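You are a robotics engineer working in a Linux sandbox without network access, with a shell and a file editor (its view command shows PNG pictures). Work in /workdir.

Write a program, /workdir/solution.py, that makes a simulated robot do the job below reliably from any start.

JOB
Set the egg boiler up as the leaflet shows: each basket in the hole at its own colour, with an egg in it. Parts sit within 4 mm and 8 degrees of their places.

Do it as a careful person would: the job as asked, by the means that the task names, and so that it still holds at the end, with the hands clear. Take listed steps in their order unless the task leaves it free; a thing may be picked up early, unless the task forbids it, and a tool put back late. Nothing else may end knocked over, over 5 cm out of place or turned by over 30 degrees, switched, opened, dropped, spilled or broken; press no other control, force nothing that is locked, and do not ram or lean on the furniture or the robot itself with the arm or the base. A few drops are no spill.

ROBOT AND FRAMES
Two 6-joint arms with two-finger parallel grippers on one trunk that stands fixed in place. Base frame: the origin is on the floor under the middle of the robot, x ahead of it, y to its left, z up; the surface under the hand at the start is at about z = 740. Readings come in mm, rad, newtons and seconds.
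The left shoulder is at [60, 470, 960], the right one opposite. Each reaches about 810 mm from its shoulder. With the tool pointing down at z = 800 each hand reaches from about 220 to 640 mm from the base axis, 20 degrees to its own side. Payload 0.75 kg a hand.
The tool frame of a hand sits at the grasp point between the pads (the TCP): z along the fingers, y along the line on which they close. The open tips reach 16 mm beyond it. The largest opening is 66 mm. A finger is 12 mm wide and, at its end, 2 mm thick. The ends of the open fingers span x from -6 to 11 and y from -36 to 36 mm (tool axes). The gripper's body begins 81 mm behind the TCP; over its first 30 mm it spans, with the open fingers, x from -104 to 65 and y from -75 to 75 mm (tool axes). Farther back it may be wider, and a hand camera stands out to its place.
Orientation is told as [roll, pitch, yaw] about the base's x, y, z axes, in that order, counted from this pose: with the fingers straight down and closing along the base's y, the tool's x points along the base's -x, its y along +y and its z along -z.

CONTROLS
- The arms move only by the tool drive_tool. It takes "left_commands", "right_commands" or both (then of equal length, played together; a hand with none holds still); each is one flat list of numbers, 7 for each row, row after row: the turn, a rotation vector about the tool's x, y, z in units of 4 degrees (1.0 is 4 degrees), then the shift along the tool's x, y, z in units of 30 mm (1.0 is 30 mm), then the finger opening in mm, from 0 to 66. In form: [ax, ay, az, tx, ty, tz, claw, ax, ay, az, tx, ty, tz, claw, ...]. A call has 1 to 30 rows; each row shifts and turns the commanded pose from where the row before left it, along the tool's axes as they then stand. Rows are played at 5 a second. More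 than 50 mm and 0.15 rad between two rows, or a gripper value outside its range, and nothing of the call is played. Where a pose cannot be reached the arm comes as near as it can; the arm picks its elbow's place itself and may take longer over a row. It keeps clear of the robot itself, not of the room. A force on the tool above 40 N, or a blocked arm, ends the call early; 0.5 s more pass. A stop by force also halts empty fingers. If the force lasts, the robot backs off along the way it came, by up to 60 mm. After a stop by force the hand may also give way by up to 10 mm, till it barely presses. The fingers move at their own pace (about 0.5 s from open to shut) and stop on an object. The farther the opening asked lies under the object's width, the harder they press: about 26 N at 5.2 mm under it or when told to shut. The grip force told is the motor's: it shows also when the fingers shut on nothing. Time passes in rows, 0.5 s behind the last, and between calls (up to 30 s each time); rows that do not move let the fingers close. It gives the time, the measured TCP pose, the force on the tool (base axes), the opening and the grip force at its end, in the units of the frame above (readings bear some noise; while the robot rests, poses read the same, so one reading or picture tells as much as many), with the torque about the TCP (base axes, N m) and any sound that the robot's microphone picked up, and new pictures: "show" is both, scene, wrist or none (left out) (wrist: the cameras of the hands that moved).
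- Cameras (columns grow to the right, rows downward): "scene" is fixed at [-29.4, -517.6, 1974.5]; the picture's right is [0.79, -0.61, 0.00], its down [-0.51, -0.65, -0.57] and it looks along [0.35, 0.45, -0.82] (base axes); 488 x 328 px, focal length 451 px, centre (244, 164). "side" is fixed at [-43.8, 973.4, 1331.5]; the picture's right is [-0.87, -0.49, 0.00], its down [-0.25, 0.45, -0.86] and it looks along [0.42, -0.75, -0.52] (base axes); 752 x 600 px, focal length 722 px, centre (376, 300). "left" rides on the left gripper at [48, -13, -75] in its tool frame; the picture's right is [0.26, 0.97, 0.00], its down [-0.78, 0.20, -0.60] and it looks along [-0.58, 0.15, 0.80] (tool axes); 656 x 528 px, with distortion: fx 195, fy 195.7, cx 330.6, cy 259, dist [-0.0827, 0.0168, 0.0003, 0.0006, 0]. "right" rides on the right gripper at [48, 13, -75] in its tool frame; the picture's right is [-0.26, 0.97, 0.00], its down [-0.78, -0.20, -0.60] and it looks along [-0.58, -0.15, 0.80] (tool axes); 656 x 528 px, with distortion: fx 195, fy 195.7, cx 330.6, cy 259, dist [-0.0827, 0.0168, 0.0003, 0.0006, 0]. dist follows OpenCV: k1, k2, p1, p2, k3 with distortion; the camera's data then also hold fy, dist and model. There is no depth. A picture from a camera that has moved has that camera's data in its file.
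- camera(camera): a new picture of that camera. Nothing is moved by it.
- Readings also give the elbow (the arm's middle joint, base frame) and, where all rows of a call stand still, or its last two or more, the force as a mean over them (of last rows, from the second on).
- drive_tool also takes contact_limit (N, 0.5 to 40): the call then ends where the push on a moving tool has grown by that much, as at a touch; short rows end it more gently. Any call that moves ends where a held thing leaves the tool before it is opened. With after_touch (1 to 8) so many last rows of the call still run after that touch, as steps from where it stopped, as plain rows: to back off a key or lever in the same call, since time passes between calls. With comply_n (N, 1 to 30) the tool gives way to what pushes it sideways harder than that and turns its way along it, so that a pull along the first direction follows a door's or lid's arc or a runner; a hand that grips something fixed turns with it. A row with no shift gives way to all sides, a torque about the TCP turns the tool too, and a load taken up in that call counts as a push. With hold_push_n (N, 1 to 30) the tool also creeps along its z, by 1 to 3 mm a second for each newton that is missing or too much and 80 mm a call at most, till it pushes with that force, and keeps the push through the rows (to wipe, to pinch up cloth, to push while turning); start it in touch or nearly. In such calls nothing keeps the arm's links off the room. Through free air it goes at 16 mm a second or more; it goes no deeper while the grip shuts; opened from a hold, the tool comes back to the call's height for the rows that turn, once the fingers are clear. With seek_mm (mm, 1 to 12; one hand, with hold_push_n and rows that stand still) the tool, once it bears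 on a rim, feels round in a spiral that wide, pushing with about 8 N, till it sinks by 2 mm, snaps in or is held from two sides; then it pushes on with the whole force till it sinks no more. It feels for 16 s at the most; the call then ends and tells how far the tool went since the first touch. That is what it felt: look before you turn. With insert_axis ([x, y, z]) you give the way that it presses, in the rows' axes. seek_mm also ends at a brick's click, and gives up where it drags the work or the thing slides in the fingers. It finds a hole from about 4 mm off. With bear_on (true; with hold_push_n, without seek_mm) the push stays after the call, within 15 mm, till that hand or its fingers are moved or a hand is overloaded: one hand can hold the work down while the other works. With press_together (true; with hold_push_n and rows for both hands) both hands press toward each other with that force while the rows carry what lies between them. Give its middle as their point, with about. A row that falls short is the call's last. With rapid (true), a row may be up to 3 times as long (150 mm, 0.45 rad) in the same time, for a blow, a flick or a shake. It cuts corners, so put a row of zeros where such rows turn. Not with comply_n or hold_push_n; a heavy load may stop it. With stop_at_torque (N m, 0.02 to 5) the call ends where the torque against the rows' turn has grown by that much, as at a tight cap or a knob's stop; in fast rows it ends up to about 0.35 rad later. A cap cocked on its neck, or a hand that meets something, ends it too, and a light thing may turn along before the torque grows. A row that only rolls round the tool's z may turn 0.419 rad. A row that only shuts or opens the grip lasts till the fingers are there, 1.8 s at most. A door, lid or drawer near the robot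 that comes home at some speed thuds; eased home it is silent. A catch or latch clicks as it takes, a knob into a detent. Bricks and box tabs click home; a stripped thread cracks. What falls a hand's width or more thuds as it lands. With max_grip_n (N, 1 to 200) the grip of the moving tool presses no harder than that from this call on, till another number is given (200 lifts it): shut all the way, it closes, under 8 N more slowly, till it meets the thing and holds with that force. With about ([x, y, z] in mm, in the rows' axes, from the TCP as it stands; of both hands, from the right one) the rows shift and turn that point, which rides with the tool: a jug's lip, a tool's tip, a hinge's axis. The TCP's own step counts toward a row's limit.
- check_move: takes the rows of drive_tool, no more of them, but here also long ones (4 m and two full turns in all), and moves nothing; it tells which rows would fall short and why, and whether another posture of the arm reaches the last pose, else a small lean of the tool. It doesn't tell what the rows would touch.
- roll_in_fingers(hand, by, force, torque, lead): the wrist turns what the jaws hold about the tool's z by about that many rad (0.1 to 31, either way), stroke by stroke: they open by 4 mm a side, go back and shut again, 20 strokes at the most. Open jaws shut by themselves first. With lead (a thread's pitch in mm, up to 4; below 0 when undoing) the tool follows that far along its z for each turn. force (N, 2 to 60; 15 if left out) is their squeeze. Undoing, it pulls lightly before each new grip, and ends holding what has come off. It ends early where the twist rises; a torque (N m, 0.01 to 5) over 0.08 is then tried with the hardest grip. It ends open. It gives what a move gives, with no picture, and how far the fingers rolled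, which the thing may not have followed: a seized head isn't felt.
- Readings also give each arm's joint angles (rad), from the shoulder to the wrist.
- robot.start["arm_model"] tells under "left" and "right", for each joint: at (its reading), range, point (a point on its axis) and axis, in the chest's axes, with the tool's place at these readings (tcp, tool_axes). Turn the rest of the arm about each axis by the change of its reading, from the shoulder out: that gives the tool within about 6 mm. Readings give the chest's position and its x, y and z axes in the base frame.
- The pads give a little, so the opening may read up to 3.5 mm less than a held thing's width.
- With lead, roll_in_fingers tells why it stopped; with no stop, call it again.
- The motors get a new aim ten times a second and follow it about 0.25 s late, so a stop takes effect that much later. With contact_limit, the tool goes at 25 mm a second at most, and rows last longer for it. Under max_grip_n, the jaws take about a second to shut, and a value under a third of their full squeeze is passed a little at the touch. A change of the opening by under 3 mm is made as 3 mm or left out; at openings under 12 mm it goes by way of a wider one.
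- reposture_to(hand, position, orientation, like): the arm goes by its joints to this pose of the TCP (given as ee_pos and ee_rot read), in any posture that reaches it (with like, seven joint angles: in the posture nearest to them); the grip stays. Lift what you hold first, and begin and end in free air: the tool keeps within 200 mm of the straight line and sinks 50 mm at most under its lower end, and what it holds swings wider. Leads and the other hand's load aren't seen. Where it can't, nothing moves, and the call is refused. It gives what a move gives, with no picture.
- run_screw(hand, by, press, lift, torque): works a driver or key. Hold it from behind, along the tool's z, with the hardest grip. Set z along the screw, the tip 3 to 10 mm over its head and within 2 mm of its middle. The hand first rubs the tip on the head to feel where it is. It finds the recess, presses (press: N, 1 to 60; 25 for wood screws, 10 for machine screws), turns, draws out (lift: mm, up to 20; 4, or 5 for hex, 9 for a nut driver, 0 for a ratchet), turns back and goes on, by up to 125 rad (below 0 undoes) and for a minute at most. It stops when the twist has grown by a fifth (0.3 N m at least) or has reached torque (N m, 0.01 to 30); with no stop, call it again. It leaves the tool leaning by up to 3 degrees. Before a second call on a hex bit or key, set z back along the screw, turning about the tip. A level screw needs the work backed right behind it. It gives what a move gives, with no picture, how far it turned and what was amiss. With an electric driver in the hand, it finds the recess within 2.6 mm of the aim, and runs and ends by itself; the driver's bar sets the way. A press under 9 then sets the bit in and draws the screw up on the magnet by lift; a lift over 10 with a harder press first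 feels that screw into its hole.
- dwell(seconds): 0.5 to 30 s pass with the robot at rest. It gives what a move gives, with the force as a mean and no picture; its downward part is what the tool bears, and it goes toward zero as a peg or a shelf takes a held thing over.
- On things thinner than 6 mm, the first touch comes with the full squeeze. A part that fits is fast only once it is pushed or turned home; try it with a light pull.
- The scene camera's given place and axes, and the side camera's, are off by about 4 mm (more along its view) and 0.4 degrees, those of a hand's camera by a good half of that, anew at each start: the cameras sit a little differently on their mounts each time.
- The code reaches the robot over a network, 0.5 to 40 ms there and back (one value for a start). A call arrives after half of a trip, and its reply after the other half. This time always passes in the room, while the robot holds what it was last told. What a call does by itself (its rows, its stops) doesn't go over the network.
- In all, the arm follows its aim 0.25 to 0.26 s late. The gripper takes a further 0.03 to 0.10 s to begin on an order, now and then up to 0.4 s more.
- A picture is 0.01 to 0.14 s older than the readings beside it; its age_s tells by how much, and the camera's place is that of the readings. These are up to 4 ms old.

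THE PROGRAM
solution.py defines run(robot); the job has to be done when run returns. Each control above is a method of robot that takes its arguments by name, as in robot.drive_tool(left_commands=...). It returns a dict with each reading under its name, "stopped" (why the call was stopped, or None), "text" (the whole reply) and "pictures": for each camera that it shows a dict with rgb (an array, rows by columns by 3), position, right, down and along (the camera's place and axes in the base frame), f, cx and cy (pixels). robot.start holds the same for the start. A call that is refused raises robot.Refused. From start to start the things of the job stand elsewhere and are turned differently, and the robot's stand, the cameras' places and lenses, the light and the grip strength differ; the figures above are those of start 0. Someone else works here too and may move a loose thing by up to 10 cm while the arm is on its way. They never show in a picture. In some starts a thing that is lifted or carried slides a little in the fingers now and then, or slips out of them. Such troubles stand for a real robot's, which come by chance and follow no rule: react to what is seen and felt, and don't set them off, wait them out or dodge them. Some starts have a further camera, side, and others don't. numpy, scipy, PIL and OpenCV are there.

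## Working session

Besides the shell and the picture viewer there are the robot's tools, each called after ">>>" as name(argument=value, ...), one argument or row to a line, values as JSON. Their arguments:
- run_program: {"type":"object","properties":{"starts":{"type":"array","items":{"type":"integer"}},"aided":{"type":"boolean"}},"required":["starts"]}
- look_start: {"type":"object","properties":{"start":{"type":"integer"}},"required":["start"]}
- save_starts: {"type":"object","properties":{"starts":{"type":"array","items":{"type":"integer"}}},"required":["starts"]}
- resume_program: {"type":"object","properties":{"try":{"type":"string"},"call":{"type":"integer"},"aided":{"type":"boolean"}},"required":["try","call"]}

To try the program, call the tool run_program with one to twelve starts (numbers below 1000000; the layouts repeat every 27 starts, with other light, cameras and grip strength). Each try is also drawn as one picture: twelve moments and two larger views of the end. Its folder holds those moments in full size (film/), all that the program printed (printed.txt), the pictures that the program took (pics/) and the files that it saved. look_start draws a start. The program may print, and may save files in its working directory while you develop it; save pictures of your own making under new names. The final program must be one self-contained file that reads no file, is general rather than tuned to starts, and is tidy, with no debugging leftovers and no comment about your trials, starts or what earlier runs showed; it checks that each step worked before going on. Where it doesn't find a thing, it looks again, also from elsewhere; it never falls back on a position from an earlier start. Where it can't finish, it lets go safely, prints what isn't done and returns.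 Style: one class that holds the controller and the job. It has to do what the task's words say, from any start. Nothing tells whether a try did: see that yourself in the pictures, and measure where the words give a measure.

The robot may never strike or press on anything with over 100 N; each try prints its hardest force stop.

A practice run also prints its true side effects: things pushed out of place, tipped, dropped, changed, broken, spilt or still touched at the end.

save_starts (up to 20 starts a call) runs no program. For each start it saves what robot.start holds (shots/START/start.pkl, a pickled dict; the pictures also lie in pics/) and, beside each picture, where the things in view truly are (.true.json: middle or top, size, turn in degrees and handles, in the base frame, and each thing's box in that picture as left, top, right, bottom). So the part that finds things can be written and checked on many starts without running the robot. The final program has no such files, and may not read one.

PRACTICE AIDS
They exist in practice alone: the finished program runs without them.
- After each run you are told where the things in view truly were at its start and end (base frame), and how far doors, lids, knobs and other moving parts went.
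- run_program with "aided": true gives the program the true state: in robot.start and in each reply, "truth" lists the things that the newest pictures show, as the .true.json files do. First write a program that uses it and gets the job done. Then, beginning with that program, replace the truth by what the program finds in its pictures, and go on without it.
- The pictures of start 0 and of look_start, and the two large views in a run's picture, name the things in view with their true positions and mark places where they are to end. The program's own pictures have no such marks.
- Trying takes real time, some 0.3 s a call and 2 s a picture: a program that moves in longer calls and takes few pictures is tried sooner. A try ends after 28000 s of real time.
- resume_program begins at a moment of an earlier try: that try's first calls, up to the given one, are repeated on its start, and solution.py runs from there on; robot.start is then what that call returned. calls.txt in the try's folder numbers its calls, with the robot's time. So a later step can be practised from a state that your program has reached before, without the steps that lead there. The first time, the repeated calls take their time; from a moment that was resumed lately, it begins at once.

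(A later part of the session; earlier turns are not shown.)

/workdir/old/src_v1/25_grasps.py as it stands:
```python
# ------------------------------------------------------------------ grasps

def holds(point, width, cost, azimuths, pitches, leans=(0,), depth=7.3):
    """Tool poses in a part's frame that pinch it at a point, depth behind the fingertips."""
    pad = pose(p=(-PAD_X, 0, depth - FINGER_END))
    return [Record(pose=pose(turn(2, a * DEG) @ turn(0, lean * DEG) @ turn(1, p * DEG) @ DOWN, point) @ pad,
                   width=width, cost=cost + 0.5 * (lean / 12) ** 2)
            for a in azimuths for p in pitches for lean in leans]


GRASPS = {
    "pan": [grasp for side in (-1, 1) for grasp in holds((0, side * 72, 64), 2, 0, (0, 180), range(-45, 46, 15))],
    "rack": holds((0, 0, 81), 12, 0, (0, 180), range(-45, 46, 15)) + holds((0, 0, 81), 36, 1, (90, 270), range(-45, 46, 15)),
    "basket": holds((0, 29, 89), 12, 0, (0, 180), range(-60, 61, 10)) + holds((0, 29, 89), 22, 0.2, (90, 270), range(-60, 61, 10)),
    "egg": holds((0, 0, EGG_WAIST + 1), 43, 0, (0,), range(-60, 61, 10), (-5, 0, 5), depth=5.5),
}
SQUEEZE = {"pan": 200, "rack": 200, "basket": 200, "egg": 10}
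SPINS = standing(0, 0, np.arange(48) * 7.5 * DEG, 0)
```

```bash
cd /workdir && cat src/80_job.py
```

```text
    # -------------------------------------------------------------- handling

    def watch(self, hand, thing, strictly=True):
        """Takes a picture with a hand, and makes sure that its load and a thing are still where they were."""
        if self.arms[hand].load and self.width(hand) < SHUT:
            raise RuntimeError("the hand is empty")
        self.look(hand)
        if thing and thing.shown > 14:
            least = (0.62 if thing.kind == "egg" else POOR_MATCH) - 0.07 * self.tries["searches", thing.name]
            thing.missed = thing.match < (least if strictly and not self.seated(thing) else min(least, NO_MATCH))
            if thing.missed:
                raise RuntimeError(f"{thing.name} does not show as expected")

    def approach(self, hand, target, watched, sink=0.0):
        """Brings the tool from above to the pose target(), which follows the watched thing from picture to picture.

        It goes up to sink deeper, and ends early where it bears on something. Tells how high above the target it is.
        """
        arm, planned = self.arms[hand], target()
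        way = self.corridor(hand, planned)

        def above(height):
            return shifted(target(), [*(np.interp(height, way[:, 2], way[:, k]) for k in (0, 1)), height])

        def offset():
            return spot(self.tool(hand) - target(), self.tip(hand))

        def check(strictly=False):
            self.watch(hand, watched, strictly)
            shift, twist = np.linalg.norm(difference(target(), planned).reshape(2, 3), axis=1)
            if shift > 15 or twist > 12 * DEG:
                raise RuntimeError("the place has changed")
            return offset()[2]

        if np.linalg.norm(offset()) < 10:
            self.glide(hand, [above(4 if arm.load is self.things["rack"] else 9)], 5)
        else:
            self.travel(hand, self.near_posture(hand, shifted(planned, way[-1]), self.posture(hand, planned)))
        if arm.load:
            self.loosen(arm.load, self.slack(arm.load, 1))
        elif not self.seated(watched):
            self.jostle(watched, doubt(3, 0, 0, 4))
        pictured, pressed, easy = check(strictly=True), 0.0, arm.trim[:2]
        for _ in range(20):
            height = offset()[2]
            if height < 1 - sink or pressed > BEARING:
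                break
            if height > CLOSE_ABOVE + 6:
                step = (height - CLOSE_ABOVE) / np.ceil((height - CLOSE_ABOVE) / 30)
                self.glide(hand, [above(height - share * step) for share in (0.1, 0.5, 1)])
            else:
                step = min(6, height + sink)
                strained = np.linalg.norm(arm.trim[:2] - easy) > STRAIN
                self.inch(hand, shifted(self.tool(hand), -step * UP) if strained else above(height - step))
            if height > CLOSE_ABOVE - 6:
                easy = arm.trim[:2]
            lag = offset()[2] - (height - step)
            pressed = pressed + lag if lag > 0.5 * step else min(lag, -arm.trim[2])
            if 4 < offset()[2] < pictured - 9:
                pictured = check()
        check()
        self.note("bottom", offset(), pressed, arm.trim[:3], self.reading[hand + "_ft_force"])
        arm.trim[2] += max(pressed, 0)
        return offset()[2]

    def withdraw(self, hand):
        """Takes the tool up into free air."""
        here = self.tool(hand)
        way = self.corridor(hand, here)
        for offset in (way[1] / 2, way[1], way[2]):
            self.inch(hand, shifted(here, offset))
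        self.glide(hand, shifted(here, way[3:]), 14)

    def seize(self, thing, route):
        """Grips a part as the route tells."""
        hand, arm = route.hand, self.arms[route.hand]
        arm.opening, thing.pose = min(66.0, route.width + 2 * route.gap), thing.pose @ route.spin
        if self.approach(hand, lambda: thing.pose @ route.grasp, thing) > 5:
            thing.missed = True
            raise RuntimeError("the fingers met something")
        self.grip(hand, 0, max_grip_n=SQUEEZE[thing.kind])
        if self.width(hand) > route.width + 1:
            self.inch(hand, shifted(self.tool(hand), 4 * UP))
        pad = pose(p=self.tip(hand))
        off = difference(inverse(self.tool(hand)) @ thing.pose @ route.grasp @ pad, pad)
        self.note("width", self.width(hand), self.reading[hand + "_grasp_force"], off / [1, 1, 1, DEG, DEG, DEG])
        if not max(min(route.width, 2 * EGG_RADIUS) - 7, SHUT) < self.width(hand) < route.width + 3:
            self.grip(hand, route.width + 2 * route.gap)
            thing.missed = True
            raise RuntimeError("the grip missed")
        thing.source = thing.pose
        self.believe(thing, nudged(pad, off * [1, 0, 1, 0, 1, 0]) @ inverse(route.grasp @ pad), doubt(0.5, 0.3, 0.4, 0.4))
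        thing.holder, arm.load = hand, thing
        self.look(hand)

    def detach(self, hand, T):
        """Believes a hand's load to be out of the hand, at about the pose T."""
        thing = self.arms[hand].load
        thing.holder = self.arms[hand].load = None
        thing.vague = tilt_of(T) > 5 * DEG
        self.believe(thing, T, doubt(1.5, 0.3, 0.4, 80 / thing.shape.half.max()))
        return thing

    def release(self, hand, T, gap):
        """Lets go of the load at the pose T, gets clear of it and sees how it stands."""
        held = self.width(hand)
        for jammed in range(3):
            if jammed:
                self.grip(hand, 0)
                self.inch(hand, shifted(self.tool(hand), 5 * UP))
            self.grip(hand, max(held + 2 * gap + 1, 12.5))
            if self.width(hand) > held + gap:
                break
        thing = self.detach(hand, T)
        self.look(hand)
        self.withdraw(hand)
        self.jostle(thing, doubt(1, 0, 0, 50 / thing.shape.half.max()))
        self.watch(hand, thing)
        self.note("released", thing.name, thing.pose[:3, 3], self.misfit(thing) / [1, 1, DEG, DEG], thing.match)

    def lift(self, thing):
        self.withdraw(thing.holder)
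        self.loosen(thing, self.slack(thing, 1.5))
        self.watch(thing.holder, None)

    def place(self, thing, stations):
        """Sets a held part down at the best of the stations."""
        hand = thing.holder
        cost, station, seat, rim = self.destination(thing, stations)
        self.note("place", cost, station.base and station.base.name, seat[:3, 3], "slide", headroom(seat @ inverse(thing.pose), rim))

        def target():
            T = seat @ inverse(thing.pose)
            return self.frame_of(station) @ shifted(T, headroom(T, rim) * UP)

        if self.approach(hand, target, station.base, SINK[thing.kind]) > LEEWAY[thing.kind]:
            raise RuntimeError("it does not go in")
        self.release(hand, self.frame_of(station) @ seat, station.gap)

    def recover(self):
        """After a setback: notes a load that is gone, and takes the hands up into free air."""
        for hand, arm in self.arms.items():
            if arm.load and (self.width(hand) < SHUT or "left the tool" in str(self.reading["stopped"])):
                T = self.where(arm.load)
                self.detach(hand, standing(*T[:2, 3], yaw_of(T))).lost = True
        for hand in HANDS:
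            if clearance(self.bodies(hand), self.tool(hand)[None], self.obstacles(), 14)[0] < 14:
                self.withdraw(hand)

    # -------------------------------------------------------------- the job

    def seat_for(self, thing, base):
        """The station at which a part belongs in the one that takes it."""
        if thing.kind == "egg":
            return self.station(base, shifted(spins(48), BASKET_FLOOR * UP), gap=2.5, rims=(24, 31, 36, 41, 46))
        if thing.kind != "basket" or self.seated(thing):
            return self.station(self.things["boiler"], HOMES[thing.name], gap=5.0, rims=(72,))
        poses = inverse(base.pose) @ self.homes(thing)
        hole = np.round(poses[0, :2, 3] / (HOLE_X, HOLE_Y)) * (HOLE_X, HOLE_Y)
        poses[0, :2, 3] = np.clip(poses[0, :2, 3], hole - 0.7, hole + 0.7)
        return self.station(base, poses, 5.0)

    def may(self, effort, thing):
        return self.tries[effort, thing.name] < LIMITS[effort]

    def steps(self):
        """What belongs in what, in the leaflet's order."""
        boiler, pan, rack, *baskets = (self.things[name] for name in ("boiler", "pan", "rack", *SEATS))
        steps = [(pan, boiler), (rack, pan)] + [(basket, rack) for basket in baskets]
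        laid = {basket.name: egg for basket in baskets for egg in self.contents(basket)}
        spare = [egg for egg in self.things.values() if egg.kind == "egg" and not any(egg is other for other in laid.values())]
        spare.sort(key=lambda egg: (egg.lost, not egg.holder, self.tries["moves", egg.name] // 3,
                                    egg.lost or np.linalg.norm(egg.pose[:3, 3] - SHOULDER["left"])))
        for basket in sorted(baskets, key=lambda basket: SEATS[basket.name][0] == 0):
            steps.append((laid.get(basket.name) or spare.pop(0), basket))
        return steps

    def next_step(self):
        """The step of a part that is in a hand, else the first one that is still to do and can be tried, if any."""
        steps = self.steps()
        for thing, base in steps:
            if thing.holder:
                return thing, base
        for thing, base in steps:
            if self.seated(thing):
                due = not self.seated(thing, NEAT.get(thing.kind, SEATED)) and self.tries["touch-ups", thing.name] < 2
            else:
                due = not thing.lost and self.ready(base) and self.may("moves", thing)
            if due and not self.contents(thing):
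                return thing, base
        for thing, base in steps:
            if self.seated(thing) and not self.seated(thing, FINAL.get(thing.kind, SEATED)) and self.may("touch-ups", thing):
                return thing, base
        return None

    def ready(self, base):
        return not base.lost if base.kind == "boiler" else self.seated(base)

    def advance(self, thing, base):
        """Moves a part to its seat or to a free spot on the way there, or sets it straight in its seat."""
        if thing.holder and not (self.may("moves", thing) and self.ready(base)):
            return self.place(thing, self.free_spots(thing))
        touch_up = self.seated(thing)
        self.tries["touch-ups" if touch_up else "moves", thing.name] += 1
        seat = self.seat_for(thing, base)
        route = self.route(thing, seat, GRASPS[thing.kind])
        if route.cost > AWKWARD and thing.kind in MAKESHIFTS:
            route = self.route(thing, seat, GRASPS[thing.kind] + MAKESHIFTS[thing.kind])
        self.note("route", thing.name, base.name, route.hand, route.cost, route.width, self.misfit(thing) / [1, 1, DEG, DEG])
        if not thing.holder:
            if not np.isfinite(route.cost):
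                self.tries["moves", thing.name] += 2
                thing.vague = True
                raise RuntimeError("there is no way to move it")
            self.seize(thing, route)
            if not touch_up:
                self.lift(thing)
        return self.place(thing, route.stations[:1] if touch_up else route.stations)

    def review(self):
        """Looks the boiler over from several sides, and each egg that does not seem upright from close by."""
        views = self.circle(spot(self.things["boiler"].pose, 60 * UP), 110)
        for egg in self.known("egg"):
            fit = self.fit(egg, egg.pose, ADRIFT, views)
            self.note("review", egg.name, tilt_of(fit.pose) / DEG, fit.shown, fit.match)
            if self.seated(egg) and (tilt_of(fit.pose) > 6 * DEG or fit.match < GOOD_MATCH):
                self.inspect(egg)

    def work(self):
        """Does the steps as they are seen to be needed, until a last look shows none."""
        reviewed = False
        while True:
            for thing in self.things.values():
                needed = thing.pose is not None or thing.kind not in ("flat", "leaflet")
                if (thing.lost or thing.missed) and needed and not thing.holder and self.may("searches", thing):
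                    self.seek(thing)
            step = self.next_step()
            if step and step[0].vague and not step[0].holder:
                self.inspect(step[0])
            elif step:
                self.advance(*step)
            elif reviewed or self.things["boiler"].lost:
                return
            else:
                self.review()
            reviewed = not step

    def prepare(self):
        for hand in HANDS:
            self.anchor(hand)
        self.survey(LOOKOUTS[0])

    def finish(self):
        """Sets down what is still held and takes the hands away."""
        for hand, arm in self.arms.items():
            if arm.load:
                self.place(arm.load, self.free_spots(arm.load))
            self.park(hand)

    def persist(self, stage, attempts):
        """Does a stage of the job, and takes it up again after each setback."""
        for _ in range(attempts):
            try:
                self.recover()
                return stage()
            except (RuntimeError, ValueError, self.robot.Refused) as setback:
                self.note("SETBACK", setback)
                if isinstance(setback, ValueError): self.note("CRASH", __import__("traceback").format_exc())  # DEBUG
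                print(f"Setback: {setback}")  # CLEAN

    def run(self):
        self.persist(self.prepare, 3)
        self.persist(self.work, 60)
        self.persist(self.finish, 5)
        for thing, base in self.steps():
            if not self.seated(thing, ASKED):
                print(f"Not done: {thing.name} is not in its place in {base.name}.")
```

```bash
cd /workdir && cat src/10_geometry.py src/20_shapes.py src/25_grasps.py
```

```text
"""Sets up the egg boiler: pan, rack, six baskets at their colours, an egg in each.

Lengths are in mm and angles in rad. A pose is a 4 x 4 matrix; the frame of a part
has its origin in the middle of its foot and z up.
"""
from collections import Counter
from types import SimpleNamespace as Record

import cv2
import numpy as np
from scipy.linalg import block_diag
from scipy.spatial import ConvexHull
from scipy.spatial.transform import Rotation

TABLE = 740.0
UP = np.array([0.0, 0.0, 1.0])
DOWN = np.diag([-1.0, 1.0, -1.0])
DEG = np.pi / 180

HANDS = ("left", "right")
SHOULDER = {"left": np.array([60.0, 470.0, 960.0]), "right": np.array([60.0, -470.0, 960.0])}
JOINT_SIGN = {"left": np.array([-1.0, 1, 1, -1, 1, -1]), "right": np.ones(6)}
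UPPER_ARM, FOREARM, HAND = np.array([59.55, 0.0, 300.0]), 300.0, 199.75
JOINT_LOW = np.array([-2.0, -1.2, 0.46, -1.75, 0.22, -2.93])
JOINT_HIGH = np.array([2.0, 1.21, 2.9, 1.75, 2.10, 2.93])


# ------------------------------------------------------------------ poses and kinematics

def unit(v):
    return v / np.maximum(np.linalg.norm(v, axis=-1, keepdims=True), 1e-9)


def ramp(value, low, high):
    return np.clip((value - low) / (high - low), 0, 1)


def turn(axis, angle):
    """Rotation matrices about the x, y or z axis (0, 1, 2), for one angle or many."""
    angle = np.asarray(angle, float)
    i, j = (axis + 1) % 3, (axis + 2) % 3
    R = np.zeros(angle.shape + (3, 3))
    R[..., axis, axis] = 1
    R[..., i, i] = R[..., j, j] = np.cos(angle)
    R[..., j, i] = np.sin(angle)
    R[..., i, j] = -np.sin(angle)
    return R


def pose(R=np.eye(3), p=(0.0, 0.0, 0.0)):
    p = np.asarray(p, float)
    T = np.zeros(np.broadcast_shapes(R.shape[:-2], p.shape[:-1]) + (4, 4))
    T[..., :3, :3], T[..., :3, 3], T[..., 3, 3] = R, p, 1
    return T


def standing(x, y, yaw=0.0, z=TABLE):
    return pose(turn(2, yaw), np.stack(np.broadcast_arrays(x, y, z), -1))


def inverse(T):
    R = np.swapaxes(T[..., :3, :3], -1, -2)
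    return pose(R, -(R @ T[..., :3, 3:])[..., 0])


def apply(T, points):
    return points @ np.swapaxes(T[..., :3, :3], -1, -2) + T[..., None, :3, 3]


def spot(T, point):
    return T[..., :3, :3] @ np.asarray(point, float) + T[..., :3, 3]


def shifted(T, offset):
    return pose(T[..., :3, :3], T[..., :3, 3] + offset)


def nudged(T, step):
    """T shifted by step[:3] and turned about its own origin by step[3:], in its parent's axes."""
    return pose(Rotation.from_rotvec(step[3:]).as_matrix() @ T[:3, :3], T[:3, 3] + step[:3])


def difference(A, B):
    """The step that nudges B into A."""
    return np.r_[A[:3, 3] - B[:3, 3], Rotation.from_matrix(A[:3, :3] @ B[:3, :3].T).as_rotvec()]


def transport(lever):
    """How a small step of a pose moves another pose that rides on it, lever away."""
    return np.block([[np.eye(3), np.cross(np.eye(3), lever).T], [np.zeros((3, 3)), np.eye(3)]])


def yaw_of(T):
    return np.arctan2(T[1, 0] - T[0, 1], T[0, 0] + T[1, 1])


def tilt_of(T):
    return np.arccos(np.clip(T[..., 2, 2], -1, 1))


def lattice(*axes):
    return np.stack(np.meshgrid(*axes, indexing="ij"), -1).reshape(-1, len(axes)).astype(float)


def arm_chain(hand, q):
    """Tool pose, joint axes and points on these axes, for one posture or many."""
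    waist = turn(2, q[..., 0])
    fore = waist @ turn(1, q[..., 1] + q[..., 2])
    rolled = fore @ turn(2, q[..., 3])
    tool = rolled @ turn(1, q[..., 4]) @ turn(2, q[..., 5])
    elbow = SHOULDER[hand] + waist @ turn(1, q[..., 1]) @ UPPER_ARM
    wrist = elbow + FOREARM * fore[..., 2]
    shoulder = np.broadcast_to(SHOULDER[hand], elbow.shape)
    axes = np.stack([waist[..., 2], waist[..., 1], waist[..., 1], fore[..., 2], rolled[..., 1], tool[..., 2]], -2)
    points = np.stack([shoulder, shoulder, elbow, wrist, wrist, wrist], -2)
    return pose(tool, wrist + HAND * tool[..., 2]), axes, points


def forward(hand, q):
    return arm_chain(hand, q)[0]


def backward(hand, T):
    """Elbow-up joint angles for one tool pose or many; beyond reach the arm is straight."""
    w = T[..., :3, 3] - HAND * T[..., :3, 2] - SHOULDER[hand]
    length, kink = np.linalg.norm(UPPER_ARM), np.arctan2(UPPER_ARM[0], UPPER_ARM[2])
    bend = np.arccos(np.clip(((w * w).sum(-1) - length ** 2 - FOREARM ** 2) / (2 * length * FOREARM), -1, 1))
    waist = np.arctan2(w[..., 1], w[..., 0])
    lift = (np.arctan2(np.hypot(w[..., 0], w[..., 1]), w[..., 2])
            - np.arctan2(FOREARM * np.sin(bend), length + FOREARM * np.cos(bend)))
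    M = np.swapaxes(turn(2, waist) @ turn(1, lift + bend), -1, -2) @ T[..., :3, :3]
    return np.stack([waist, lift - kink, bend + kink, np.arctan2(M[..., 1, 2], M[..., 0, 2]),
                     tilt_of(M), np.arctan2(M[..., 2, 1], -M[..., 2, 0])], -1)


def joint_margin(q):
    return np.minimum(q - JOINT_LOW, JOINT_HIGH - q).min(-1)


def stretch_of(q):
    """How nearly the arm is straight, from 0 to 1."""
    return ramp(q[..., 2], 0.75, 0.45)


def paced(hand, postures, stride):
    """Postures along a polyline, one a row and at most stride apart; closer at its ends and at full stretch."""
    postures = np.array(postures)
    fine = np.concatenate([np.linspace(a, b, 12) for a, b in zip(postures, postures[1:])])
    tools = forward(hand, fine)
    moves = inverse(tools[:-1]) @ tools[1:]
    effort = np.max([np.linalg.norm(moves[:, :3, 3], axis=1), 230 * Rotation.from_matrix(moves[:, :3, :3]).magnitude(),
                     200 * np.abs(np.diff(fine, axis=0)).max(1)], 0)
    done = np.r_[0, np.cumsum(effort * (1 + 1.5 * stretch_of(fine[1:])) + 1e-9)]
    count = int(done[-1] / stride + min(2.0, done[-1] / 4)) + 1
    speeds = np.minimum(np.minimum(np.arange(1, count + 1), np.arange(count, 0, -1)), 3)
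    marks = done[-1] * np.cumsum(speeds) / speeds.sum()
    return np.stack([np.interp(marks, done, angles) for angles in fine.T], -1)


# ------------------------------------------------------------------ shapes

def ring(radius, z, x=0.0, y=0.0, n=32):
    a = np.arange(n) * 2 * np.pi / n
    return np.c_[x + radius * np.cos(a), y + radius * np.sin(a), np.full(n, z)]


def oblong(hx, hy, z, x=0.0, y=0.0, radius=0.0):
    """Corners of a level rectangle, counter-clockwise, rounded by radius."""
    corners = []
    for k, (sx, sy) in enumerate(((1, 1), (-1, 1), (-1, -1), (1, -1))):
        for a in (k + np.linspace(0, 1, 4 if radius else 1)) * np.pi / 2:
            corners.append([x + sx * (hx - radius) + radius * np.cos(a), y + sy * (hy - radius) + radius * np.sin(a), z])
    return np.array(corners)


def block(hx, hy, z0, z1, x=0.0, y=0.0, radius=0.0):
    levels = [(0.0, 1.0), (0.3, 0.3), (1.0, 0.0)] if radius else [(0.0, 0.0)]
    return np.vstack([oblong(hx - inset * radius, hy - inset * radius, z, x, y, (1 - inset) * radius)
                      for rise, inset in levels for z in (z0 + rise * radius, z1 - rise * radius)])


def edge_pieces(starts, ends, outward, face_a, face_b, colour, step=6.0):
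    """Cuts edges into short pieces. A piece shows when just one of its two faces does."""
    counts = np.ceil(np.linalg.norm(ends - starts, axis=1) / step).astype(int)
    i = np.repeat(np.arange(len(starts)), counts)
    span = (ends - starts)[i] / counts[i, None]
    middle = starts[i] + span * (np.concatenate([np.arange(n) for n in counts]) + 0.5)[:, None]
    return Record(middle=middle, span=span, outward=unit(outward)[i], face_a=face_a[i], face_b=face_b[i], colour=colour)


def solid(points, colour=None, mouth=None):
    """A convex body. With a colour its outline is looked for; mouth is the half size of an open top."""
    hull = ConvexHull(points)
    planes, face = np.unique(np.round(hull.equations, 5), axis=0, return_inverse=True)
    face = face.ravel()
    i, k = np.nonzero((hull.neighbors > np.arange(len(face))[:, None]) & (face[hull.neighbors] != face[:, None]))
    a, b = planes[face[i]], planes[face[hull.neighbors[i, k]]]
    edges = edge_pieces(points[hull.simplices[i, (k + 1) % 3]], points[hull.simplices[i, (k + 2) % 3]],
                        (a + b)[:, :3], a, b, colour)
    low, high = points.min(0), points.max(0)
    return Record(planes=planes, edges=edges, mouth=mouth, centre=(low + high) / 2, half=(high - low) / 2,
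                  corners=points[hull.vertices], wire=np.vstack([points[hull.vertices], edges.middle]))


def drawn(loop, colour, hole=False):
    """The border of a flat patch, or of a hole in one, counter-clockwise as seen."""
    ends = np.roll(loop, -1, 0)
    normal = unit(np.cross(loop, ends).sum(0))
    face = np.tile(np.r_[normal, -normal @ loop[0]], (len(loop), 1))
    never = np.tile([0.0, 0.0, 0.0, -1.0], (len(loop), 1))
    return edge_pieces(loop, ends, np.cross(ends - loop, normal) * (-1 if hole else 1), face, never, colour)


def turned(profile, x=0.0, y=0.0, n=32):
    return np.vstack([ring(radius, z, x, y, n) for radius, z in profile])


def walls(inner_low, inner_high, thickness):
    """Four walls around a hollow that is given by its lower and upper rectangle."""
    inner = np.stack([inner_low, inner_high])
    corners = np.concatenate([inner, inner + thickness * np.sign(inner) * [1, 1, 0]])
    return [solid(corners[:, [k, k - 1]].reshape(-1, 3)) for k in range(4)]


def shape(solids, patches=(), bulk=None):
    """solids and patches tell how a thing looks, bulk what room it takes."""
    edges = [s.edges for s in solids if s.edges.colour] + list(patches)
    corners = np.vstack([body.corners for body in bulk or solids])
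    for part in edges:
        part.telling = part.colour != "steel" and part.middle[:, 2].min() > 68
    return Record(solids=solids, edges=edges, bulk=bulk or solids, corners=corners, half=-corners[:, :2].min(0))


SEATS = {"red": (-1, 1), "yellow": (0, 1), "green": (1, 1), "blue": (-1, -1), "white": (0, -1), "purple": (1, -1)}
HOLE_X, HOLE_Y = 63.0, 34.0
CUP_X, CUP_Y, CUP_FLOOR = 66.0, 33.0, 3.9
BOILER_FLOOR, PAN_FLOOR, BASKET_FLOOR = 20.0, 4.0, 4.0
EGG_LENGTH, EGG_RADIUS, EGG_WAIST = 56.0, 21.5, 25.5


def boiler_shape():
    marks = [drawn(oblong(20.3, 7.4, 68.2, HOLE_X * i, 86 * j), colour) for colour, (i, j) in SEATS.items()]
    label = oblong(118, 26.5, 96.1, 0, 34.2)[:, [0, 2, 1]] * [1, -1, 1]
    bulk = walls(oblong(107, 74.5, 0), oblong(107, 74.5, 68), np.array([18, 21.5, 0]))
    return shape([solid(block(124.8, 95.7, 0.5, 68), "black", mouth=(107, 74.5))],
                 marks + [drawn(label, "black", hole=True)], bulk)


def pan_shape():
    rim = oblong(105.3, 72.8, 69.4, radius=5)
    return shape([solid(np.vstack([oblong(101, 68.5, 0, radius=5), rim]), mouth=(105, 72.5))],
                 [drawn(rim, "steel"), drawn(oblong(97, 64.6, 4.4), "steel")],
                 walls(oblong(99.5, 67, 0), oblong(104.5, 72, 70), 1.5))


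def rack_shape():
    holes = [drawn(ring(25.8, 15, HOLE_X * i, HOLE_Y * j), "steel", hole=True) for i, j in SEATS.values()]
    plate, stem = solid(block(98, 65.5, 0, 15)), solid(block(12, 2, 15, 70))
    return shape([plate, stem, solid(block(17.8, 5.8, 70, 92, radius=2), "black")],
                 holes + [drawn(oblong(98, 65.5, 15), "steel")], [plate, stem, solid(block(18, 6, 70, 92))])


def basket_shape(colour):
    profile = ((22, 0), (25, 20.9))
    stem = solid(block(5, 1, 18, 76, y=24.5))
    tab = solid(block(10.85, 5.8, 76.4, 102, y=29, radius=2.5), colour)
    return shape([solid(turned(profile), colour, mouth=(25, 25)), stem, tab],
                 [drawn(ring(25, 20.9), colour)],
                 [solid(turned(profile, n=16)), stem, solid(block(11, 6, 76, 102, y=29))])


def egg_shape():
    def profile(n):
        a = np.linspace(0.08, np.pi - 0.08, n)
        return np.c_[21.4 * np.sin(a) * (1 + 0.12 * np.cos(a)), EGG_LENGTH / 2 * (1 - np.cos(a))]

    return shape([solid(turned(profile(19), n=28), "egg")], bulk=[solid(turned(profile(9), n=12))])


def flat_shape():
    cups = [solid(turned(((29, 3), (25.2, 19)), CUP_X * i, CUP_Y * j, 16), mouth=(25, 25)) for i, j in SEATS.values()]
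    rims = [drawn(ring(25.3, 19, CUP_X * i, CUP_Y * j), "white") for i, j in SEATS.values()]
    return shape([solid(block(97.3, 63.3, 0, 3))] + cups, rims + [drawn(oblong(97.3, 63.3, 3), "white")])


def leaflet_shape():
    sheet = np.array([[-210, -96, 3], [210, -96, 3], [210, 50, 263], [-210, 50, 263.0]])
    return shape([solid(np.vstack([sheet, oblong(210, 96, 0)]))], [drawn(sheet, "paper")])


SHAPES = {"boiler": boiler_shape(), "pan": pan_shape(), "rack": rack_shape(), "egg": egg_shape(),
          "flat": flat_shape(), "leaflet": leaflet_shape(), **{colour: basket_shape(colour) for colour in SEATS}}


def finger(side, sections, colour=None):
    """Part of a shut finger, from cross-sections (z, least x, most x, inner y, outer y)."""
    return solid(np.array([[x, side * y, z] for z, *xy in sections for x in xy[:2] for y in xy[2:]]), colour)


FINGER_TIP = [(16.3, -1.7, 8.0, 0.3, 2.3), (-38, -20.9, 18.7, 5.5, 27.2)]
FINGER_ROOT = [FINGER_TIP[1], (-51, -24, 29, 4, 27.5), (-60, -23, 28, 4, 27.5), (-81, -16, 21, 4, 27.5)]
FINGERS = {side: shape([finger(side, FINGER_TIP, "black"), finger(side, FINGER_ROOT)]) for side in (-1, 1)}
PALM = [solid(block(24, 75, -112, -80)), solid(block(26, 26, -225, -112)),
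        solid(np.array([[x, y, z] for x, z in ((-104, -126), (-94, -103), (-55, -120), (-20, -125), (-20, -150), (-65, -150))
                        for y in (-24.0, 24.0)]))]
LENS_BOX = {hand: solid(np.array([[x, y + dy, z] for x, z in ((24, -90), (24, -82), (56, -66), (69, -82), (53, -96))
                                  for dy in (-13.0, 13.0)]))
            for hand, y in (("left", -14), ("right", 14))}
PAD_X, FINGER_END = 3.0, 16.3
PLATFORM = solid(block(300, 700, 700, 835, x=-80))


def gripper(hand, opening):
    """The bodies of a hand, each with its pose in the tool frame."""
    fingers = [(body, pose(p=(0, side * opening / 2, 0))) for side in FINGERS for body in FINGERS[side].solids]
    return fingers + [(body, np.eye(4)) for body in PALM + [LENS_BOX[hand]]]


def distance_to(body, points):
    """A lower bound of the distance from a convex body; below zero inside it."""
    planes = body.planes.astype(np.float32)
    flat = points.reshape(-1, 3).astype(np.float32)
    return (planes[:, :3] @ flat.T + planes[:, 3:]).max(0).reshape(points.shape[:-1])


def clearance(bodies, tools, obstacles, enough, floor=TABLE):
    """For each tool pose, the least gap (up to enough) between the tool's bodies and the room."""
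    least = np.full(len(tools), float(enough))
    for body, place in bodies:
        T = tools @ place
        least = np.minimum(least, apply(T, body.corners)[..., 2].min(1) - floor)
        centres, radius = spot(T, body.centre), np.linalg.norm(body.half)
        for other, where in obstacles:
            back = inverse(where)
            near = np.flatnonzero((distance_to(other, apply(back, centres)) - radius < least) & (least > -4))
            if len(near):
                relative = back @ T[near]
                gap = np.minimum(distance_to(other, apply(relative, body.corners)).min(1),
                                 distance_to(body, apply(inverse(relative), other.wire)).min(1))
                least[near] = np.minimum(least[near], gap)
    return least


# ------------------------------------------------------------------ how parts rest and how they are held

def spins(count, span=360):
    return standing(0, 0, np.arange(count) * span * DEG / count, 0)


def holds(point, width, cost, azimuths, pitches, leans=(0,), depth=7.3):
    """Tool poses in a part's frame that pinch it at a point, depth behind the fingertips."""
    pad = pose(p=(-PAD_X, 0, depth - FINGER_END))
    return [Record(pose=pose(turn(2, a * DEG) @ turn(0, lean * DEG) @ turn(1, p * DEG) @ DOWN, point) @ pad,
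                   width=width, cost=cost + min(0.5 * (lean / 12) ** 2, 1))
            for a in azimuths for p in pitches for lean in leans]


def headroom(tools, rim):
    """How far tools have to rise for their fingertips to be at the height rim or over it."""
    return np.maximum(rim - spot(tools, (PAD_X, 0, FINGER_END))[..., 2], 0)


def egg_holds(rise, depth, cost, pitches, leans=(-5, 0, 5)):
    width = round(2 * np.hypot(EGG_RADIUS * np.cos(leans[0] * DEG), EGG_LENGTH / 2 * np.sin(leans[0] * DEG)))
    return holds((0, 0, EGG_WAIST + rise), width, cost, (0,), pitches, leans, depth)


GRASPS = {
    "pan": [grasp for side in (-1, 1) for grasp in holds((0, side * 71.5, 63), 3, 0, (0, 180), range(-45, 46, 15), depth=15)],
    "rack": holds((0, 0, 81), 12, 0, (0, 180), range(-45, 46, 15)) + holds((0, 0, 81), 36, 1, (90, 270), range(-45, 46, 15)),
    "basket": holds((0, 29, 89), 12, 0, (0, 180), range(-60, 61, 10)) + holds((0, 29, 89), 22, 0.5, (90, 270), range(-60, 61, 10)),
    "egg": egg_holds(0.5, 4.5, 0, range(-110, 111, 10)),
}
# Further grasps for tight places, for the end of the reach and for parts that have fallen over.
MAKESHIFTS = {
    "basket": holds((0, 26, 89), 22, 1, (90, 270), range(-60, 61, 10), (-10, 0, 10), depth=5),
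    "egg": (egg_holds(0.5, 4.5, 0, range(-105, 106, 10)) + egg_holds(5, 4.5, 0.4, range(-60, 61, 5))
            + egg_holds(5, -2, 2, range(-60, 61, 5)) + egg_holds(5, -7, 4, range(-60, 61, 5))
            + egg_holds(0.5, 4.5, 0.3, range(120, 241, 10)) + egg_holds(0.5, -4, 3, range(0, 360, 10), (0,))
            + [grasp for lean in (15, 30, 50, 75) for grasp in egg_holds(1.5, 6, 0.5, range(0, 360, 12), (-lean, lean))]),
}
SQUEEZE = {"pan": 200, "rack": 200, "basket": 200, "egg": 10}
WEIGHT = {"pan": 0.25, "rack": 0.12, "basket": 0.02, "egg": 0.06}
CONTENTS = {"boiler": ("pan", "rack", "basket", "egg"), "pan": ("rack", "basket", "egg"), "rack": ("basket", "egg"),
            "basket": ("egg",), "flat": ("egg",)}
FLOORS = {"boiler": BOILER_FLOOR, "pan": PAN_FLOOR, "basket": BASKET_FLOOR, "flat": CUP_FLOOR}
WOBBLE = {"pan": 2.0, "rack": 0.3, "basket": 0.1, "egg": 0.7}
LYING = {"egg": pose(turn(1, 97 * DEG), 21.3 * UP) @ pose(p=-EGG_LENGTH / 2 * UP),
         "basket": pose(turn(0, -82.5 * DEG), 23.5 * UP) @ pose(p=-10 * UP)}

# The poses that each part may have in the boiler's frame once it is set up.
HOMES = {"pan": shifted(spins(2), BOILER_FLOOR * UP), "rack": shifted(spins(2), (BOILER_FLOOR + PAN_FLOOR) * UP),
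         **{colour: standing(HOLE_X * i, HOLE_Y * j, [np.pi * (j < 0)], BOILER_FLOOR + PAN_FLOOR) for colour, (i, j) in SEATS.items()}}
HOMES["egg"] = shifted(np.concatenate([HOMES[colour] for colour in SEATS]), BASKET_FLOOR * UP)

# For each kind: the mesh of the search in mm, the height of a point that shows its colour, and its poses at rest.
SEARCH = {
    "boiler": (14, 30, spins(36)), "leaflet": (24, 100, spins(45)[29:40]), "pan": (14, 30, spins(18, 180)),
    "rack": (12, 15, spins(20, 180)), "flat": (12, 10, spins(20, 180)), "basket": (5, 18, spins(36)),
    "egg": (5, 25, np.concatenate([spins(1), spins(6, 180) @ LYING["egg"]])),
}
```

```bash
cd /workdir && cat src/50_belief.py
```

```text
# ------------------------------------------------------------------ the controller and the job

ARM_DOUBT = np.r_[np.array([0.6, 0.5, 0.5, 2.5, 2.5, 2.5]) * DEG, 8, 8, 4, 0.3 * DEG, 0.3 * DEG, 0]
SAG = np.array([0, 2.8, 1.6, 15, 11, 0]) * 1e-3
FRICTION = np.array([1.5, 12, 5.5, 2.2, 2.2, 2.5]) * 1e-3
PARKED = np.array([0.0, -0.45, 1.7, 0.0, 1.55, 0.0])
LANDMARKS = ("boiler", "pan", "rack", "red", "yellow", "green", "blue", "purple")
LOOKOUTS = [lattice(x, (170, 370, 570, -20, -190, -360), TABLE) for x in (460, 660, 310)]
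REGRIP_COST, SLIDE_COST, AWKWARD = 2.5, 0.3, 9.0
LIMITS = {"moves": 9, "touch-ups": 5, "searches": 6}
# Tolerances across, in height, in tilt and in turn: of the job, to build on a part, to leave it for now and for good.
ASKED = np.array([4.0, 4.0, 8 * DEG, 8 * DEG])
SEATED = np.array([8.0, 4.5, 7 * DEG, 30 * DEG])
NEAT = {"rack": (2.0, *SEATED[1:]), "basket": (3.3, *SEATED[1:3], 6 * DEG)}
FINAL = {"rack": (3.2, *SEATED[1:]), "basket": (2.8, *SEATED[1:3], 5.5 * DEG)}
SINK = {"pan": 2.5, "rack": 1.0, "basket": 0.0, "egg": 1.0}
LEEWAY = {"pan": 12.0, "rack": 9.0, "basket": 8.0, "egg": 6.0}
CLOSE_ABOVE, BEARING, STRAIN, SHUT = 24.0, 7.0, 4.5, 1.0
GOOD_MATCH, POOR_MATCH, NO_MATCH = 0.55, 0.45, 0.3


def doubt(across, height, tilt, yaw):
    """The covariance of a pose, from standard deviations in mm and degrees."""
    return np.diag([across, across, height, tilt * DEG, tilt * DEG, yaw * DEG]) ** 2


AT_REST, ADRIFT = doubt(4, 0.3, 0.3, 6), doubt(5, 5, 8, 8)


class EggBoilerJob:
    """Tracks the parts and the errors of arms and cameras in one Kalman filter, and does the job.

    A step that does not work out raises a RuntimeError; the job is then planned anew from what is seen.
    """

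    def __init__(self, robot):
        self.robot = robot
        self.reading = robot.start
        self.covariance = np.zeros((0, 0))
        self.arms, self.cameras, self.things, self.tries = {}, {}, {}, Counter()
        for hand in HANDS:
            self.arms[hand] = Record(slot=self.add_slot(np.diag(ARM_DOUBT) ** 2), error=np.zeros(12), load=None, opening=66.0,
                                     goal=self.joints(hand), pictured=self.joints(hand), aim=None, anchored=False,
                                     drag=np.zeros(6), trim=np.zeros(6))
        for name, picture in robot.start["pictures"].items():
            axes = np.column_stack([picture["right"], picture["down"], picture["along"]])
            mount = pose(Rotation.from_matrix(axes).as_matrix(), picture["position"])
            if name in HANDS:
                mount = inverse(self.read_tool(name)) @ mount
            spread = doubt(1.5, 2, 0.2, 0.2) if name in HANDS else doubt(5, 5, 0.4, 0.4)
            self.cameras[name] = Record(slot=self.add_slot(spread), pose=mount, gain=1.0, oriented=name not in HANDS)
        self.jitter = Record(slot=self.add_slot(np.zeros((6, 6))), pose=np.eye(4))
        for name in [*LANDMARKS, *(f"egg {k + 1}" for k in range(len(SEATS))), "flat", "white", "leaflet"]:
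            look = name.split()[0]
            self.things[name] = Record(name=name, kind="basket" if name in SEATS else look, shape=SHAPES[look],
                                       slot=self.add_slot(np.zeros((6, 6))), pose=None, lost=True, holder=None,
                                       source=None, missed=False, vague=False, shown=0.0, match=0.0)

    # -------------------------------------------------------------- belief

    def add_slot(self, covariance):
        size = len(self.covariance)
        self.covariance = np.pad(self.covariance, (0, len(covariance)))
        self.covariance[size:, size:] = covariance
        return slice(size, size + len(covariance))

    def believe(self, item, T, covariance):
        """Starts the estimate of a pose afresh."""
        item.pose, item.lost, item.missed = T, False, False
        self.covariance[item.slot] = self.covariance[:, item.slot] = 0
        self.loosen(item, covariance)

    def loosen(self, item, covariance):
        self.covariance[item.slot, item.slot] += covariance

    def correct(self, step):
        for arm in self.arms.values():
            arm.error = arm.error + step[arm.slot]
        for item in [*self.cameras.values(), self.jitter, *self.known()]:
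            item.pose = nudged(item.pose, step[item.slot])

    def known(self, kind=None):
        return [thing for thing in self.things.values() if not thing.lost and kind in (None, thing.kind)]

    def where(self, thing):
        return self.tool(thing.holder) @ thing.pose if thing.holder else thing.pose

    def covers(self, thing, points, margin=0.0):
        """Which points lie over or under a thing."""
        return (np.abs(apply(inverse(self.where(thing)), points)[:, :2]) < thing.shape.half + margin).all(1)

    def contents(self, base):
        """The things that stand in another one."""
        return [thing for thing in self.things.values()
                if thing.kind in CONTENTS.get(base.kind, ()) and thing.pose is not None and base.pose is not None
                and not thing.holder and self.covers(base, thing.pose[None, :3, 3])[0]]

    def relocate(self, thing, T, covariance):
        """Believes a thing to be elsewhere, and what stands in it to have gone along."""
        for content in [] if thing.holder else self.contents(thing):
            self.believe(content, T @ inverse(thing.pose) @ content.pose, doubt(2, 0.5, 0.5, 2))
        self.believe(thing, T, covariance)

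    def jostle(self, thing, covariance):
        """Allows that a thing has been pushed, along with what stands in it."""
        G = np.zeros((len(self.covariance), 6))
        for rider in [thing, *self.contents(thing)]:
            G[rider.slot] = transport((rider.pose - thing.pose)[:3, 3])
        self.covariance += G @ covariance @ G.T

    def assume(self, thing, T, covariance, base=None):
        """Takes it as measured that a thing has the pose T, which rides on the thing base if there is one."""
        H, P = np.zeros((6, len(self.covariance))), self.covariance
        H[:, thing.slot] = np.eye(6)
        if base:
            H[:, base.slot] = -transport((T - base.pose)[:3, 3])
        gain = P @ H.T @ np.linalg.inv(H @ P @ H.T + covariance)
        self.correct(gain @ difference(T, thing.pose))
        self.covariance = P - gain @ H @ P

    def floor_under(self, thing, points):
        """The height at which a thing would stand at each of these points."""
        heights = np.full(len(points), TABLE)
        for base in self.known():
            if base.kind in FLOORS and thing.kind in CONTENTS[base.kind] and not base.holder:
                heights = np.maximum(heights, self.covers(base, points) * (base.pose[2, 3] + FLOORS[base.kind]))
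        return heights

    def resting(self, thing, T, within=4.5):
        """The pose T set flat on what is under it, or None if it is far from that."""
        floor = self.floor_under(thing, T[None, :3, 3])[0]
        return standing(*T[:2, 3], yaw_of(T), floor) if abs(T[2, 3] - floor) < within and tilt_of(T) < 1.6 * within * DEG else None

    def level(self, thing, within=4.5):
        """Takes a thing that seems to stand nearly flat to stand quite so."""
        T = self.resting(thing, thing.pose, within)
        if T is not None:
            self.assume(thing, T, AT_REST + doubt(100, 0, 0, 100))

    def homes(self, thing):
        return self.things["boiler"].pose @ HOMES[thing.name.split()[0]]

    def misfit(self, thing):
        """How far a part is from its place in the boiler: across, in height, in tilt and in turn."""
        off = min(inverse(self.homes(thing)) @ self.where(thing), key=lambda T: np.hypot(*T[:2, 3]) + abs(yaw_of(T)))
        return np.abs([np.hypot(*off[:2, 3]), off[2, 3], tilt_of(off), yaw_of(off) * (thing.kind != "egg")])

    def seated(self, thing, tolerance=SEATED):
        loose = thing.kind in GRASPS and not (thing.lost or thing.holder or self.things["boiler"].lost)
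        return loose and (self.misfit(thing) < tolerance).all()

    @staticmethod
    def slack(thing, share):
        """The covariance of a held part's sliding and swivelling between the pads."""
        wobble = WOBBLE[thing.kind] * DEG
        G = transport(thing.pose[:3, 3] - (PAD_X, 0, 10)) * share * np.array([1, 0.1, 1, wobble, 2 * DEG, wobble / 2])
        return G @ G.T

    def age(self):
        """Lets the belief allow for what may have changed since the last picture."""
        for hand, arm in self.arms.items():
            q = self.joints(hand)
            stretched = abs(stretch_of(q) - stretch_of(arm.pictured))
            share = min(np.abs(q - arm.pictured).max(), 0.5) + stretched * (80 * np.linalg.norm(arm.error[3:5])) ** 2
            self.loosen(arm, np.diag(0.015 * ARM_DOUBT) ** 2 + share * block_diag(np.zeros((6, 6)), doubt(1, 0.3, 0.03, 0.07)))
            arm.pictured = q
        for thing in self.known():
            push = doubt(0.4, 0.01, 0.01, 25 / thing.shape.half.max())
            if thing.holder:
                self.loosen(thing, self.slack(thing, 0.4))
            elif any(np.linalg.norm((self.tool(hand) - thing.pose)[:3, 3]) < 180 for hand in HANDS):
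                self.jostle(thing, push)
                if self.seated(thing):
                    home = min(self.homes(thing), key=lambda T: np.linalg.norm(T - thing.pose))
                    free_turn = doubt(0, 1, 1, 1e4 * (thing.kind in ("basket", "egg")))
                    if thing.kind == "egg":
                        home = pose(thing.pose[:3, :3], home[:3, 3])
                    self.assume(thing, home, 60 * push + free_turn, self.things["boiler"])

    def read_tool(self, hand):
        R = Rotation.from_euler("xyz", self.reading[hand + "_ee_rot"]).as_matrix() @ DOWN
        return pose(R, self.reading[hand + "_ee_pos"])

    def joints(self, hand):
        return np.delete(self.reading[hand + "_joint angles"], 2) * JOINT_SIGN[hand]

    def width(self, hand):
        return self.reading[hand + "_gripper_width"]

    def footing(self, hand):
        """How the whole arm stands off its nominal place."""
        shoulder = pose(p=SHOULDER[hand])
        return nudged(shoulder, self.arms[hand].error[6:]) @ inverse(shoulder)

    def tool(self, hand, q=None):
        """The true tool pose at the joint readings q (the present ones if left out)."""
        q = self.joints(hand) if q is None else q
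        return self.footing(hand) @ forward(hand, q + self.arms[hand].error[:6])

    def posture(self, hand, T):
        """The joint readings at which the tool truly has the pose T."""
        return backward(hand, inverse(self.footing(hand)) @ T) - self.arms[hand].error[:6]

    def near_posture(self, hand, T, like, elbow=JOINT_LOW[2]):
        """A posture within the joints' range for the tool pose T. The tool leans rather than straighten the elbow further."""
        tip = pose(p=self.tip(hand))
        for _ in range(60):
            q = self.posture(hand, T)
            if q[2] > elbow:
                break
            lean = 0.005 * unit(np.cross(T[:3, 2], T[:3, 3] - SHOULDER[hand]))
            T = nudged(T @ tip, np.r_[0, 0, 0, lean]) @ inverse(tip)
        q[5] = like[5] + (q[5] - like[5] + np.pi) % (2 * np.pi) - np.pi
        return np.clip(q, JOINT_LOW - 0.04, JOINT_HIGH + 0.025)

    def tip(self, hand):
        """The point that has to be led exactly, in the tool frame: between the pads, or the foot of the load."""
        load = self.arms[hand].load
        return load.pose[:3, 3] if load else np.array([PAD_X, 0, 10])

    # -------------------------------------------------------------- tracking

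    def develop(self, name, picture):
        """A view: a picture, white-balanced on the table top, with its colour maps and the robot's readings."""
        rgb = np.asarray(picture["rgb"], np.float32)
        lens = Record(fx=picture["f"], fy=picture.get("fy", picture["f"]), cx=picture["cx"], cy=picture["cy"],
                      dist=picture.get("dist", np.zeros(5)), width=rgb.shape[1],
                      height=rgb.shape[0] * (0.86 if name in HANDS else 1))
        view = Record(name=name, lens=lens, jitter=np.eye(4), postures={hand: self.joints(hand) for hand in HANDS},
                      widths={hand: self.width(hand) for hand in HANDS})
        self.situate(view)
        pixels, inside = project(lens, view.camera, lattice(range(260, 800, 10), range(-450, 750, 10), TABLE))
        colours = sample(rgb, pixels)[inside]
        greenish = colours[(colours[:, 1] > 0.54 * (colours[:, 0] + colours[:, 2])) & (colours[:, 1] > 50)]
        camera = self.cameras[name]
        if len(greenish) > 100:
            camera.gain = (TABLE_RGB / np.median(greenish, 0)).astype(np.float32)
        rgb = cv2.GaussianBlur(rgb * camera.gain, (0, 0), 0.6)
        view.tone, view.maps = np.sqrt(rgb + 4), colour_maps(rgb)
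        return view

    def situate(self, view):
        """Notes in a view where its camera and the robot's parts are believed to have been."""
        view.tools, view.robot, bends = {}, [], []
        for hand, q in view.postures.items():
            T = view.tools[hand] = self.tool(hand, q) @ (view.jitter if hand == view.name else np.eye(4))
            for side, look in FINGERS.items():
                watched = hand == view.name and self.arms[hand].opening > 0
                view.robot.append((None, Record(solids=look.solids, edges=look.edges if watched else []),
                                   T @ pose(p=(0, side * view.widths[hand] / 2, 0))))
            if hand != view.name:
                view.robot.append((None, Record(solids=PALM + [LENS_BOX[hand]], edges=[]), T))
            bends.append([SHOULDER[hand] - 130 * UP, *arm_chain(hand, q)[2][1:4]])
        view.arm_points = np.linspace(np.array(bends)[:, :-1], np.array(bends)[:, 1:], 8).reshape(-1, 3)
        view.camera = view.tools.get(view.name, np.eye(4)) @ self.cameras[view.name].pose

    def scenery(self, view, but=None):
        """All that a view may show, as (thing or None, shape, pose)."""
        return [(thing, thing.shape, view.tools.get(thing.holder, np.eye(4)) @ thing.pose)
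                for thing in self.known() if thing is not but] + view.robot

    def sensitivity(self, view, thing):
        """How the state moves a thing (None: the camera's fingers) as a view shows it, as a twist."""
        def twist(origin, R=np.eye(3)):
            return np.block([[R, np.cross(origin, R.T).T], [np.zeros((3, 3)), R]])

        def of_arm(hand):
            G = np.zeros((6, len(self.covariance)))
            if hand in HANDS:
                arm = self.arms[hand]
                _, axes, points = arm_chain(hand, view.postures[hand] + arm.error[:6])
                G[:, arm.slot] = np.hstack([np.vstack([np.cross(points, axes).T, axes.T]), twist(SHOULDER[hand])])
                if hand == view.name:
                    G[:, self.jitter.slot] = twist(view.tools[hand][:3, 3], view.tools[hand][:3, :3])
            return G

        def of_item(item, hand):
            G, parent = of_arm(hand), view.tools.get(hand, np.eye(4))
            G[:, item.slot] = twist((parent @ item.pose)[:3, 3], parent[:3, :3])
            return G

        moved = of_item(thing, thing.holder) if thing else of_arm(view.name)
        return moved - of_item(self.cameras[view.name], view.name)

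    def track(self, view, rounds=ROUNDS):
        """Fits the belief to the edges in a view. Notes for each thing how much of it shows, and how well."""
        self.believe(self.jitter, view.jitter, doubt(0.4, 0.4, 0.1, 0.1))
        self.situate(view)
        things = self.known()
        prior, moved = self.covariance, np.zeros(len(self.covariance))
        trust = np.ones(len(self.scenery(view)))
        for shares in rounds if things else ():
            items = self.scenery(view)
            edges = outline(view, items, [k for k, item in enumerate(items) if item[1] is not SHAPES["leaflet"]])
            screws = np.c_[edges.pulls, np.cross(edges.points, edges.pulls)]
            rows = np.zeros((len(screws), len(prior)))
            for k in set(edges.owners):
                rows[edges.owners == k] = screws[edges.owners == k] @ self.sensitivity(view, items[k][0])
            candidates = edge_candidates(view, edges, search_reach(rows, prior, shares[0]))
            step, self.covariance, found = align(rows, edges.weights * trust[edges.owners], *candidates, prior, moved, shares)
            self.correct(step)
            moved, view.jitter = moved + step, self.jitter.pose
            self.situate(view)
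            for k, thing in enumerate(things):
                weights = edges.weights * (edges.owners == k)
                thing.shown, thing.match = weights.sum(), agreement(found, weights, edges.telling)
                trust[k] = ramp(thing.match, 0.15, 0.35)
            view.edges, view.found = edges, found  # DEBUG
        for thing in things:
            if thing.shown > 20:
                thing.missed = thing.match < (GOOD_MATCH if thing.missed else NO_MATCH)

    def fit(self, thing, T, prior, views):
        """Fits one thing's pose to the edges in some views, which may disagree a little. The belief stays as it is."""
        joint = block_diag(prior, np.eye(3 * len(views)) * (len(views) > 1) * 0.7)
        moved = np.zeros(len(joint))
        for shares in ROUNDS:
            parts = []
            for view, own, offset in zip(views, np.eye(len(views)), moved[6:].reshape(-1, 3)):
                parent = view.tools.get(thing.holder, np.eye(4))
                edges = outline(view, [(thing, thing.shape, parent @ shifted(T, offset))] + self.scenery(view, thing), [0])
                pulls = edges.pulls @ parent[:3, :3]
                rows = np.c_[pulls, np.cross(apply(inverse(parent), edges.points) - T[:3, 3], pulls), np.kron(own, pulls)]
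                candidates = edge_candidates(view, edges, search_reach(rows, joint, shares[0]))
                parts.append((rows, edges.weights, edges.telling, *candidates))
            rows, weights, telling, offsets, quality = (np.concatenate(column) for column in zip(*parts))
            step, _, found = align(rows, weights, offsets, quality, joint, moved, shares)
            T, moved = nudged(T, step[:6]), moved + step
        close = (quality * np.exp(-2 * (offsets - (rows @ step)[:, None]) ** 2)).max(1)
        return Record(pose=T, prior=prior, shown=weights.sum(), match=agreement(found, weights, telling),
                      closeness=weights @ close / (weights.sum() + 1))
```

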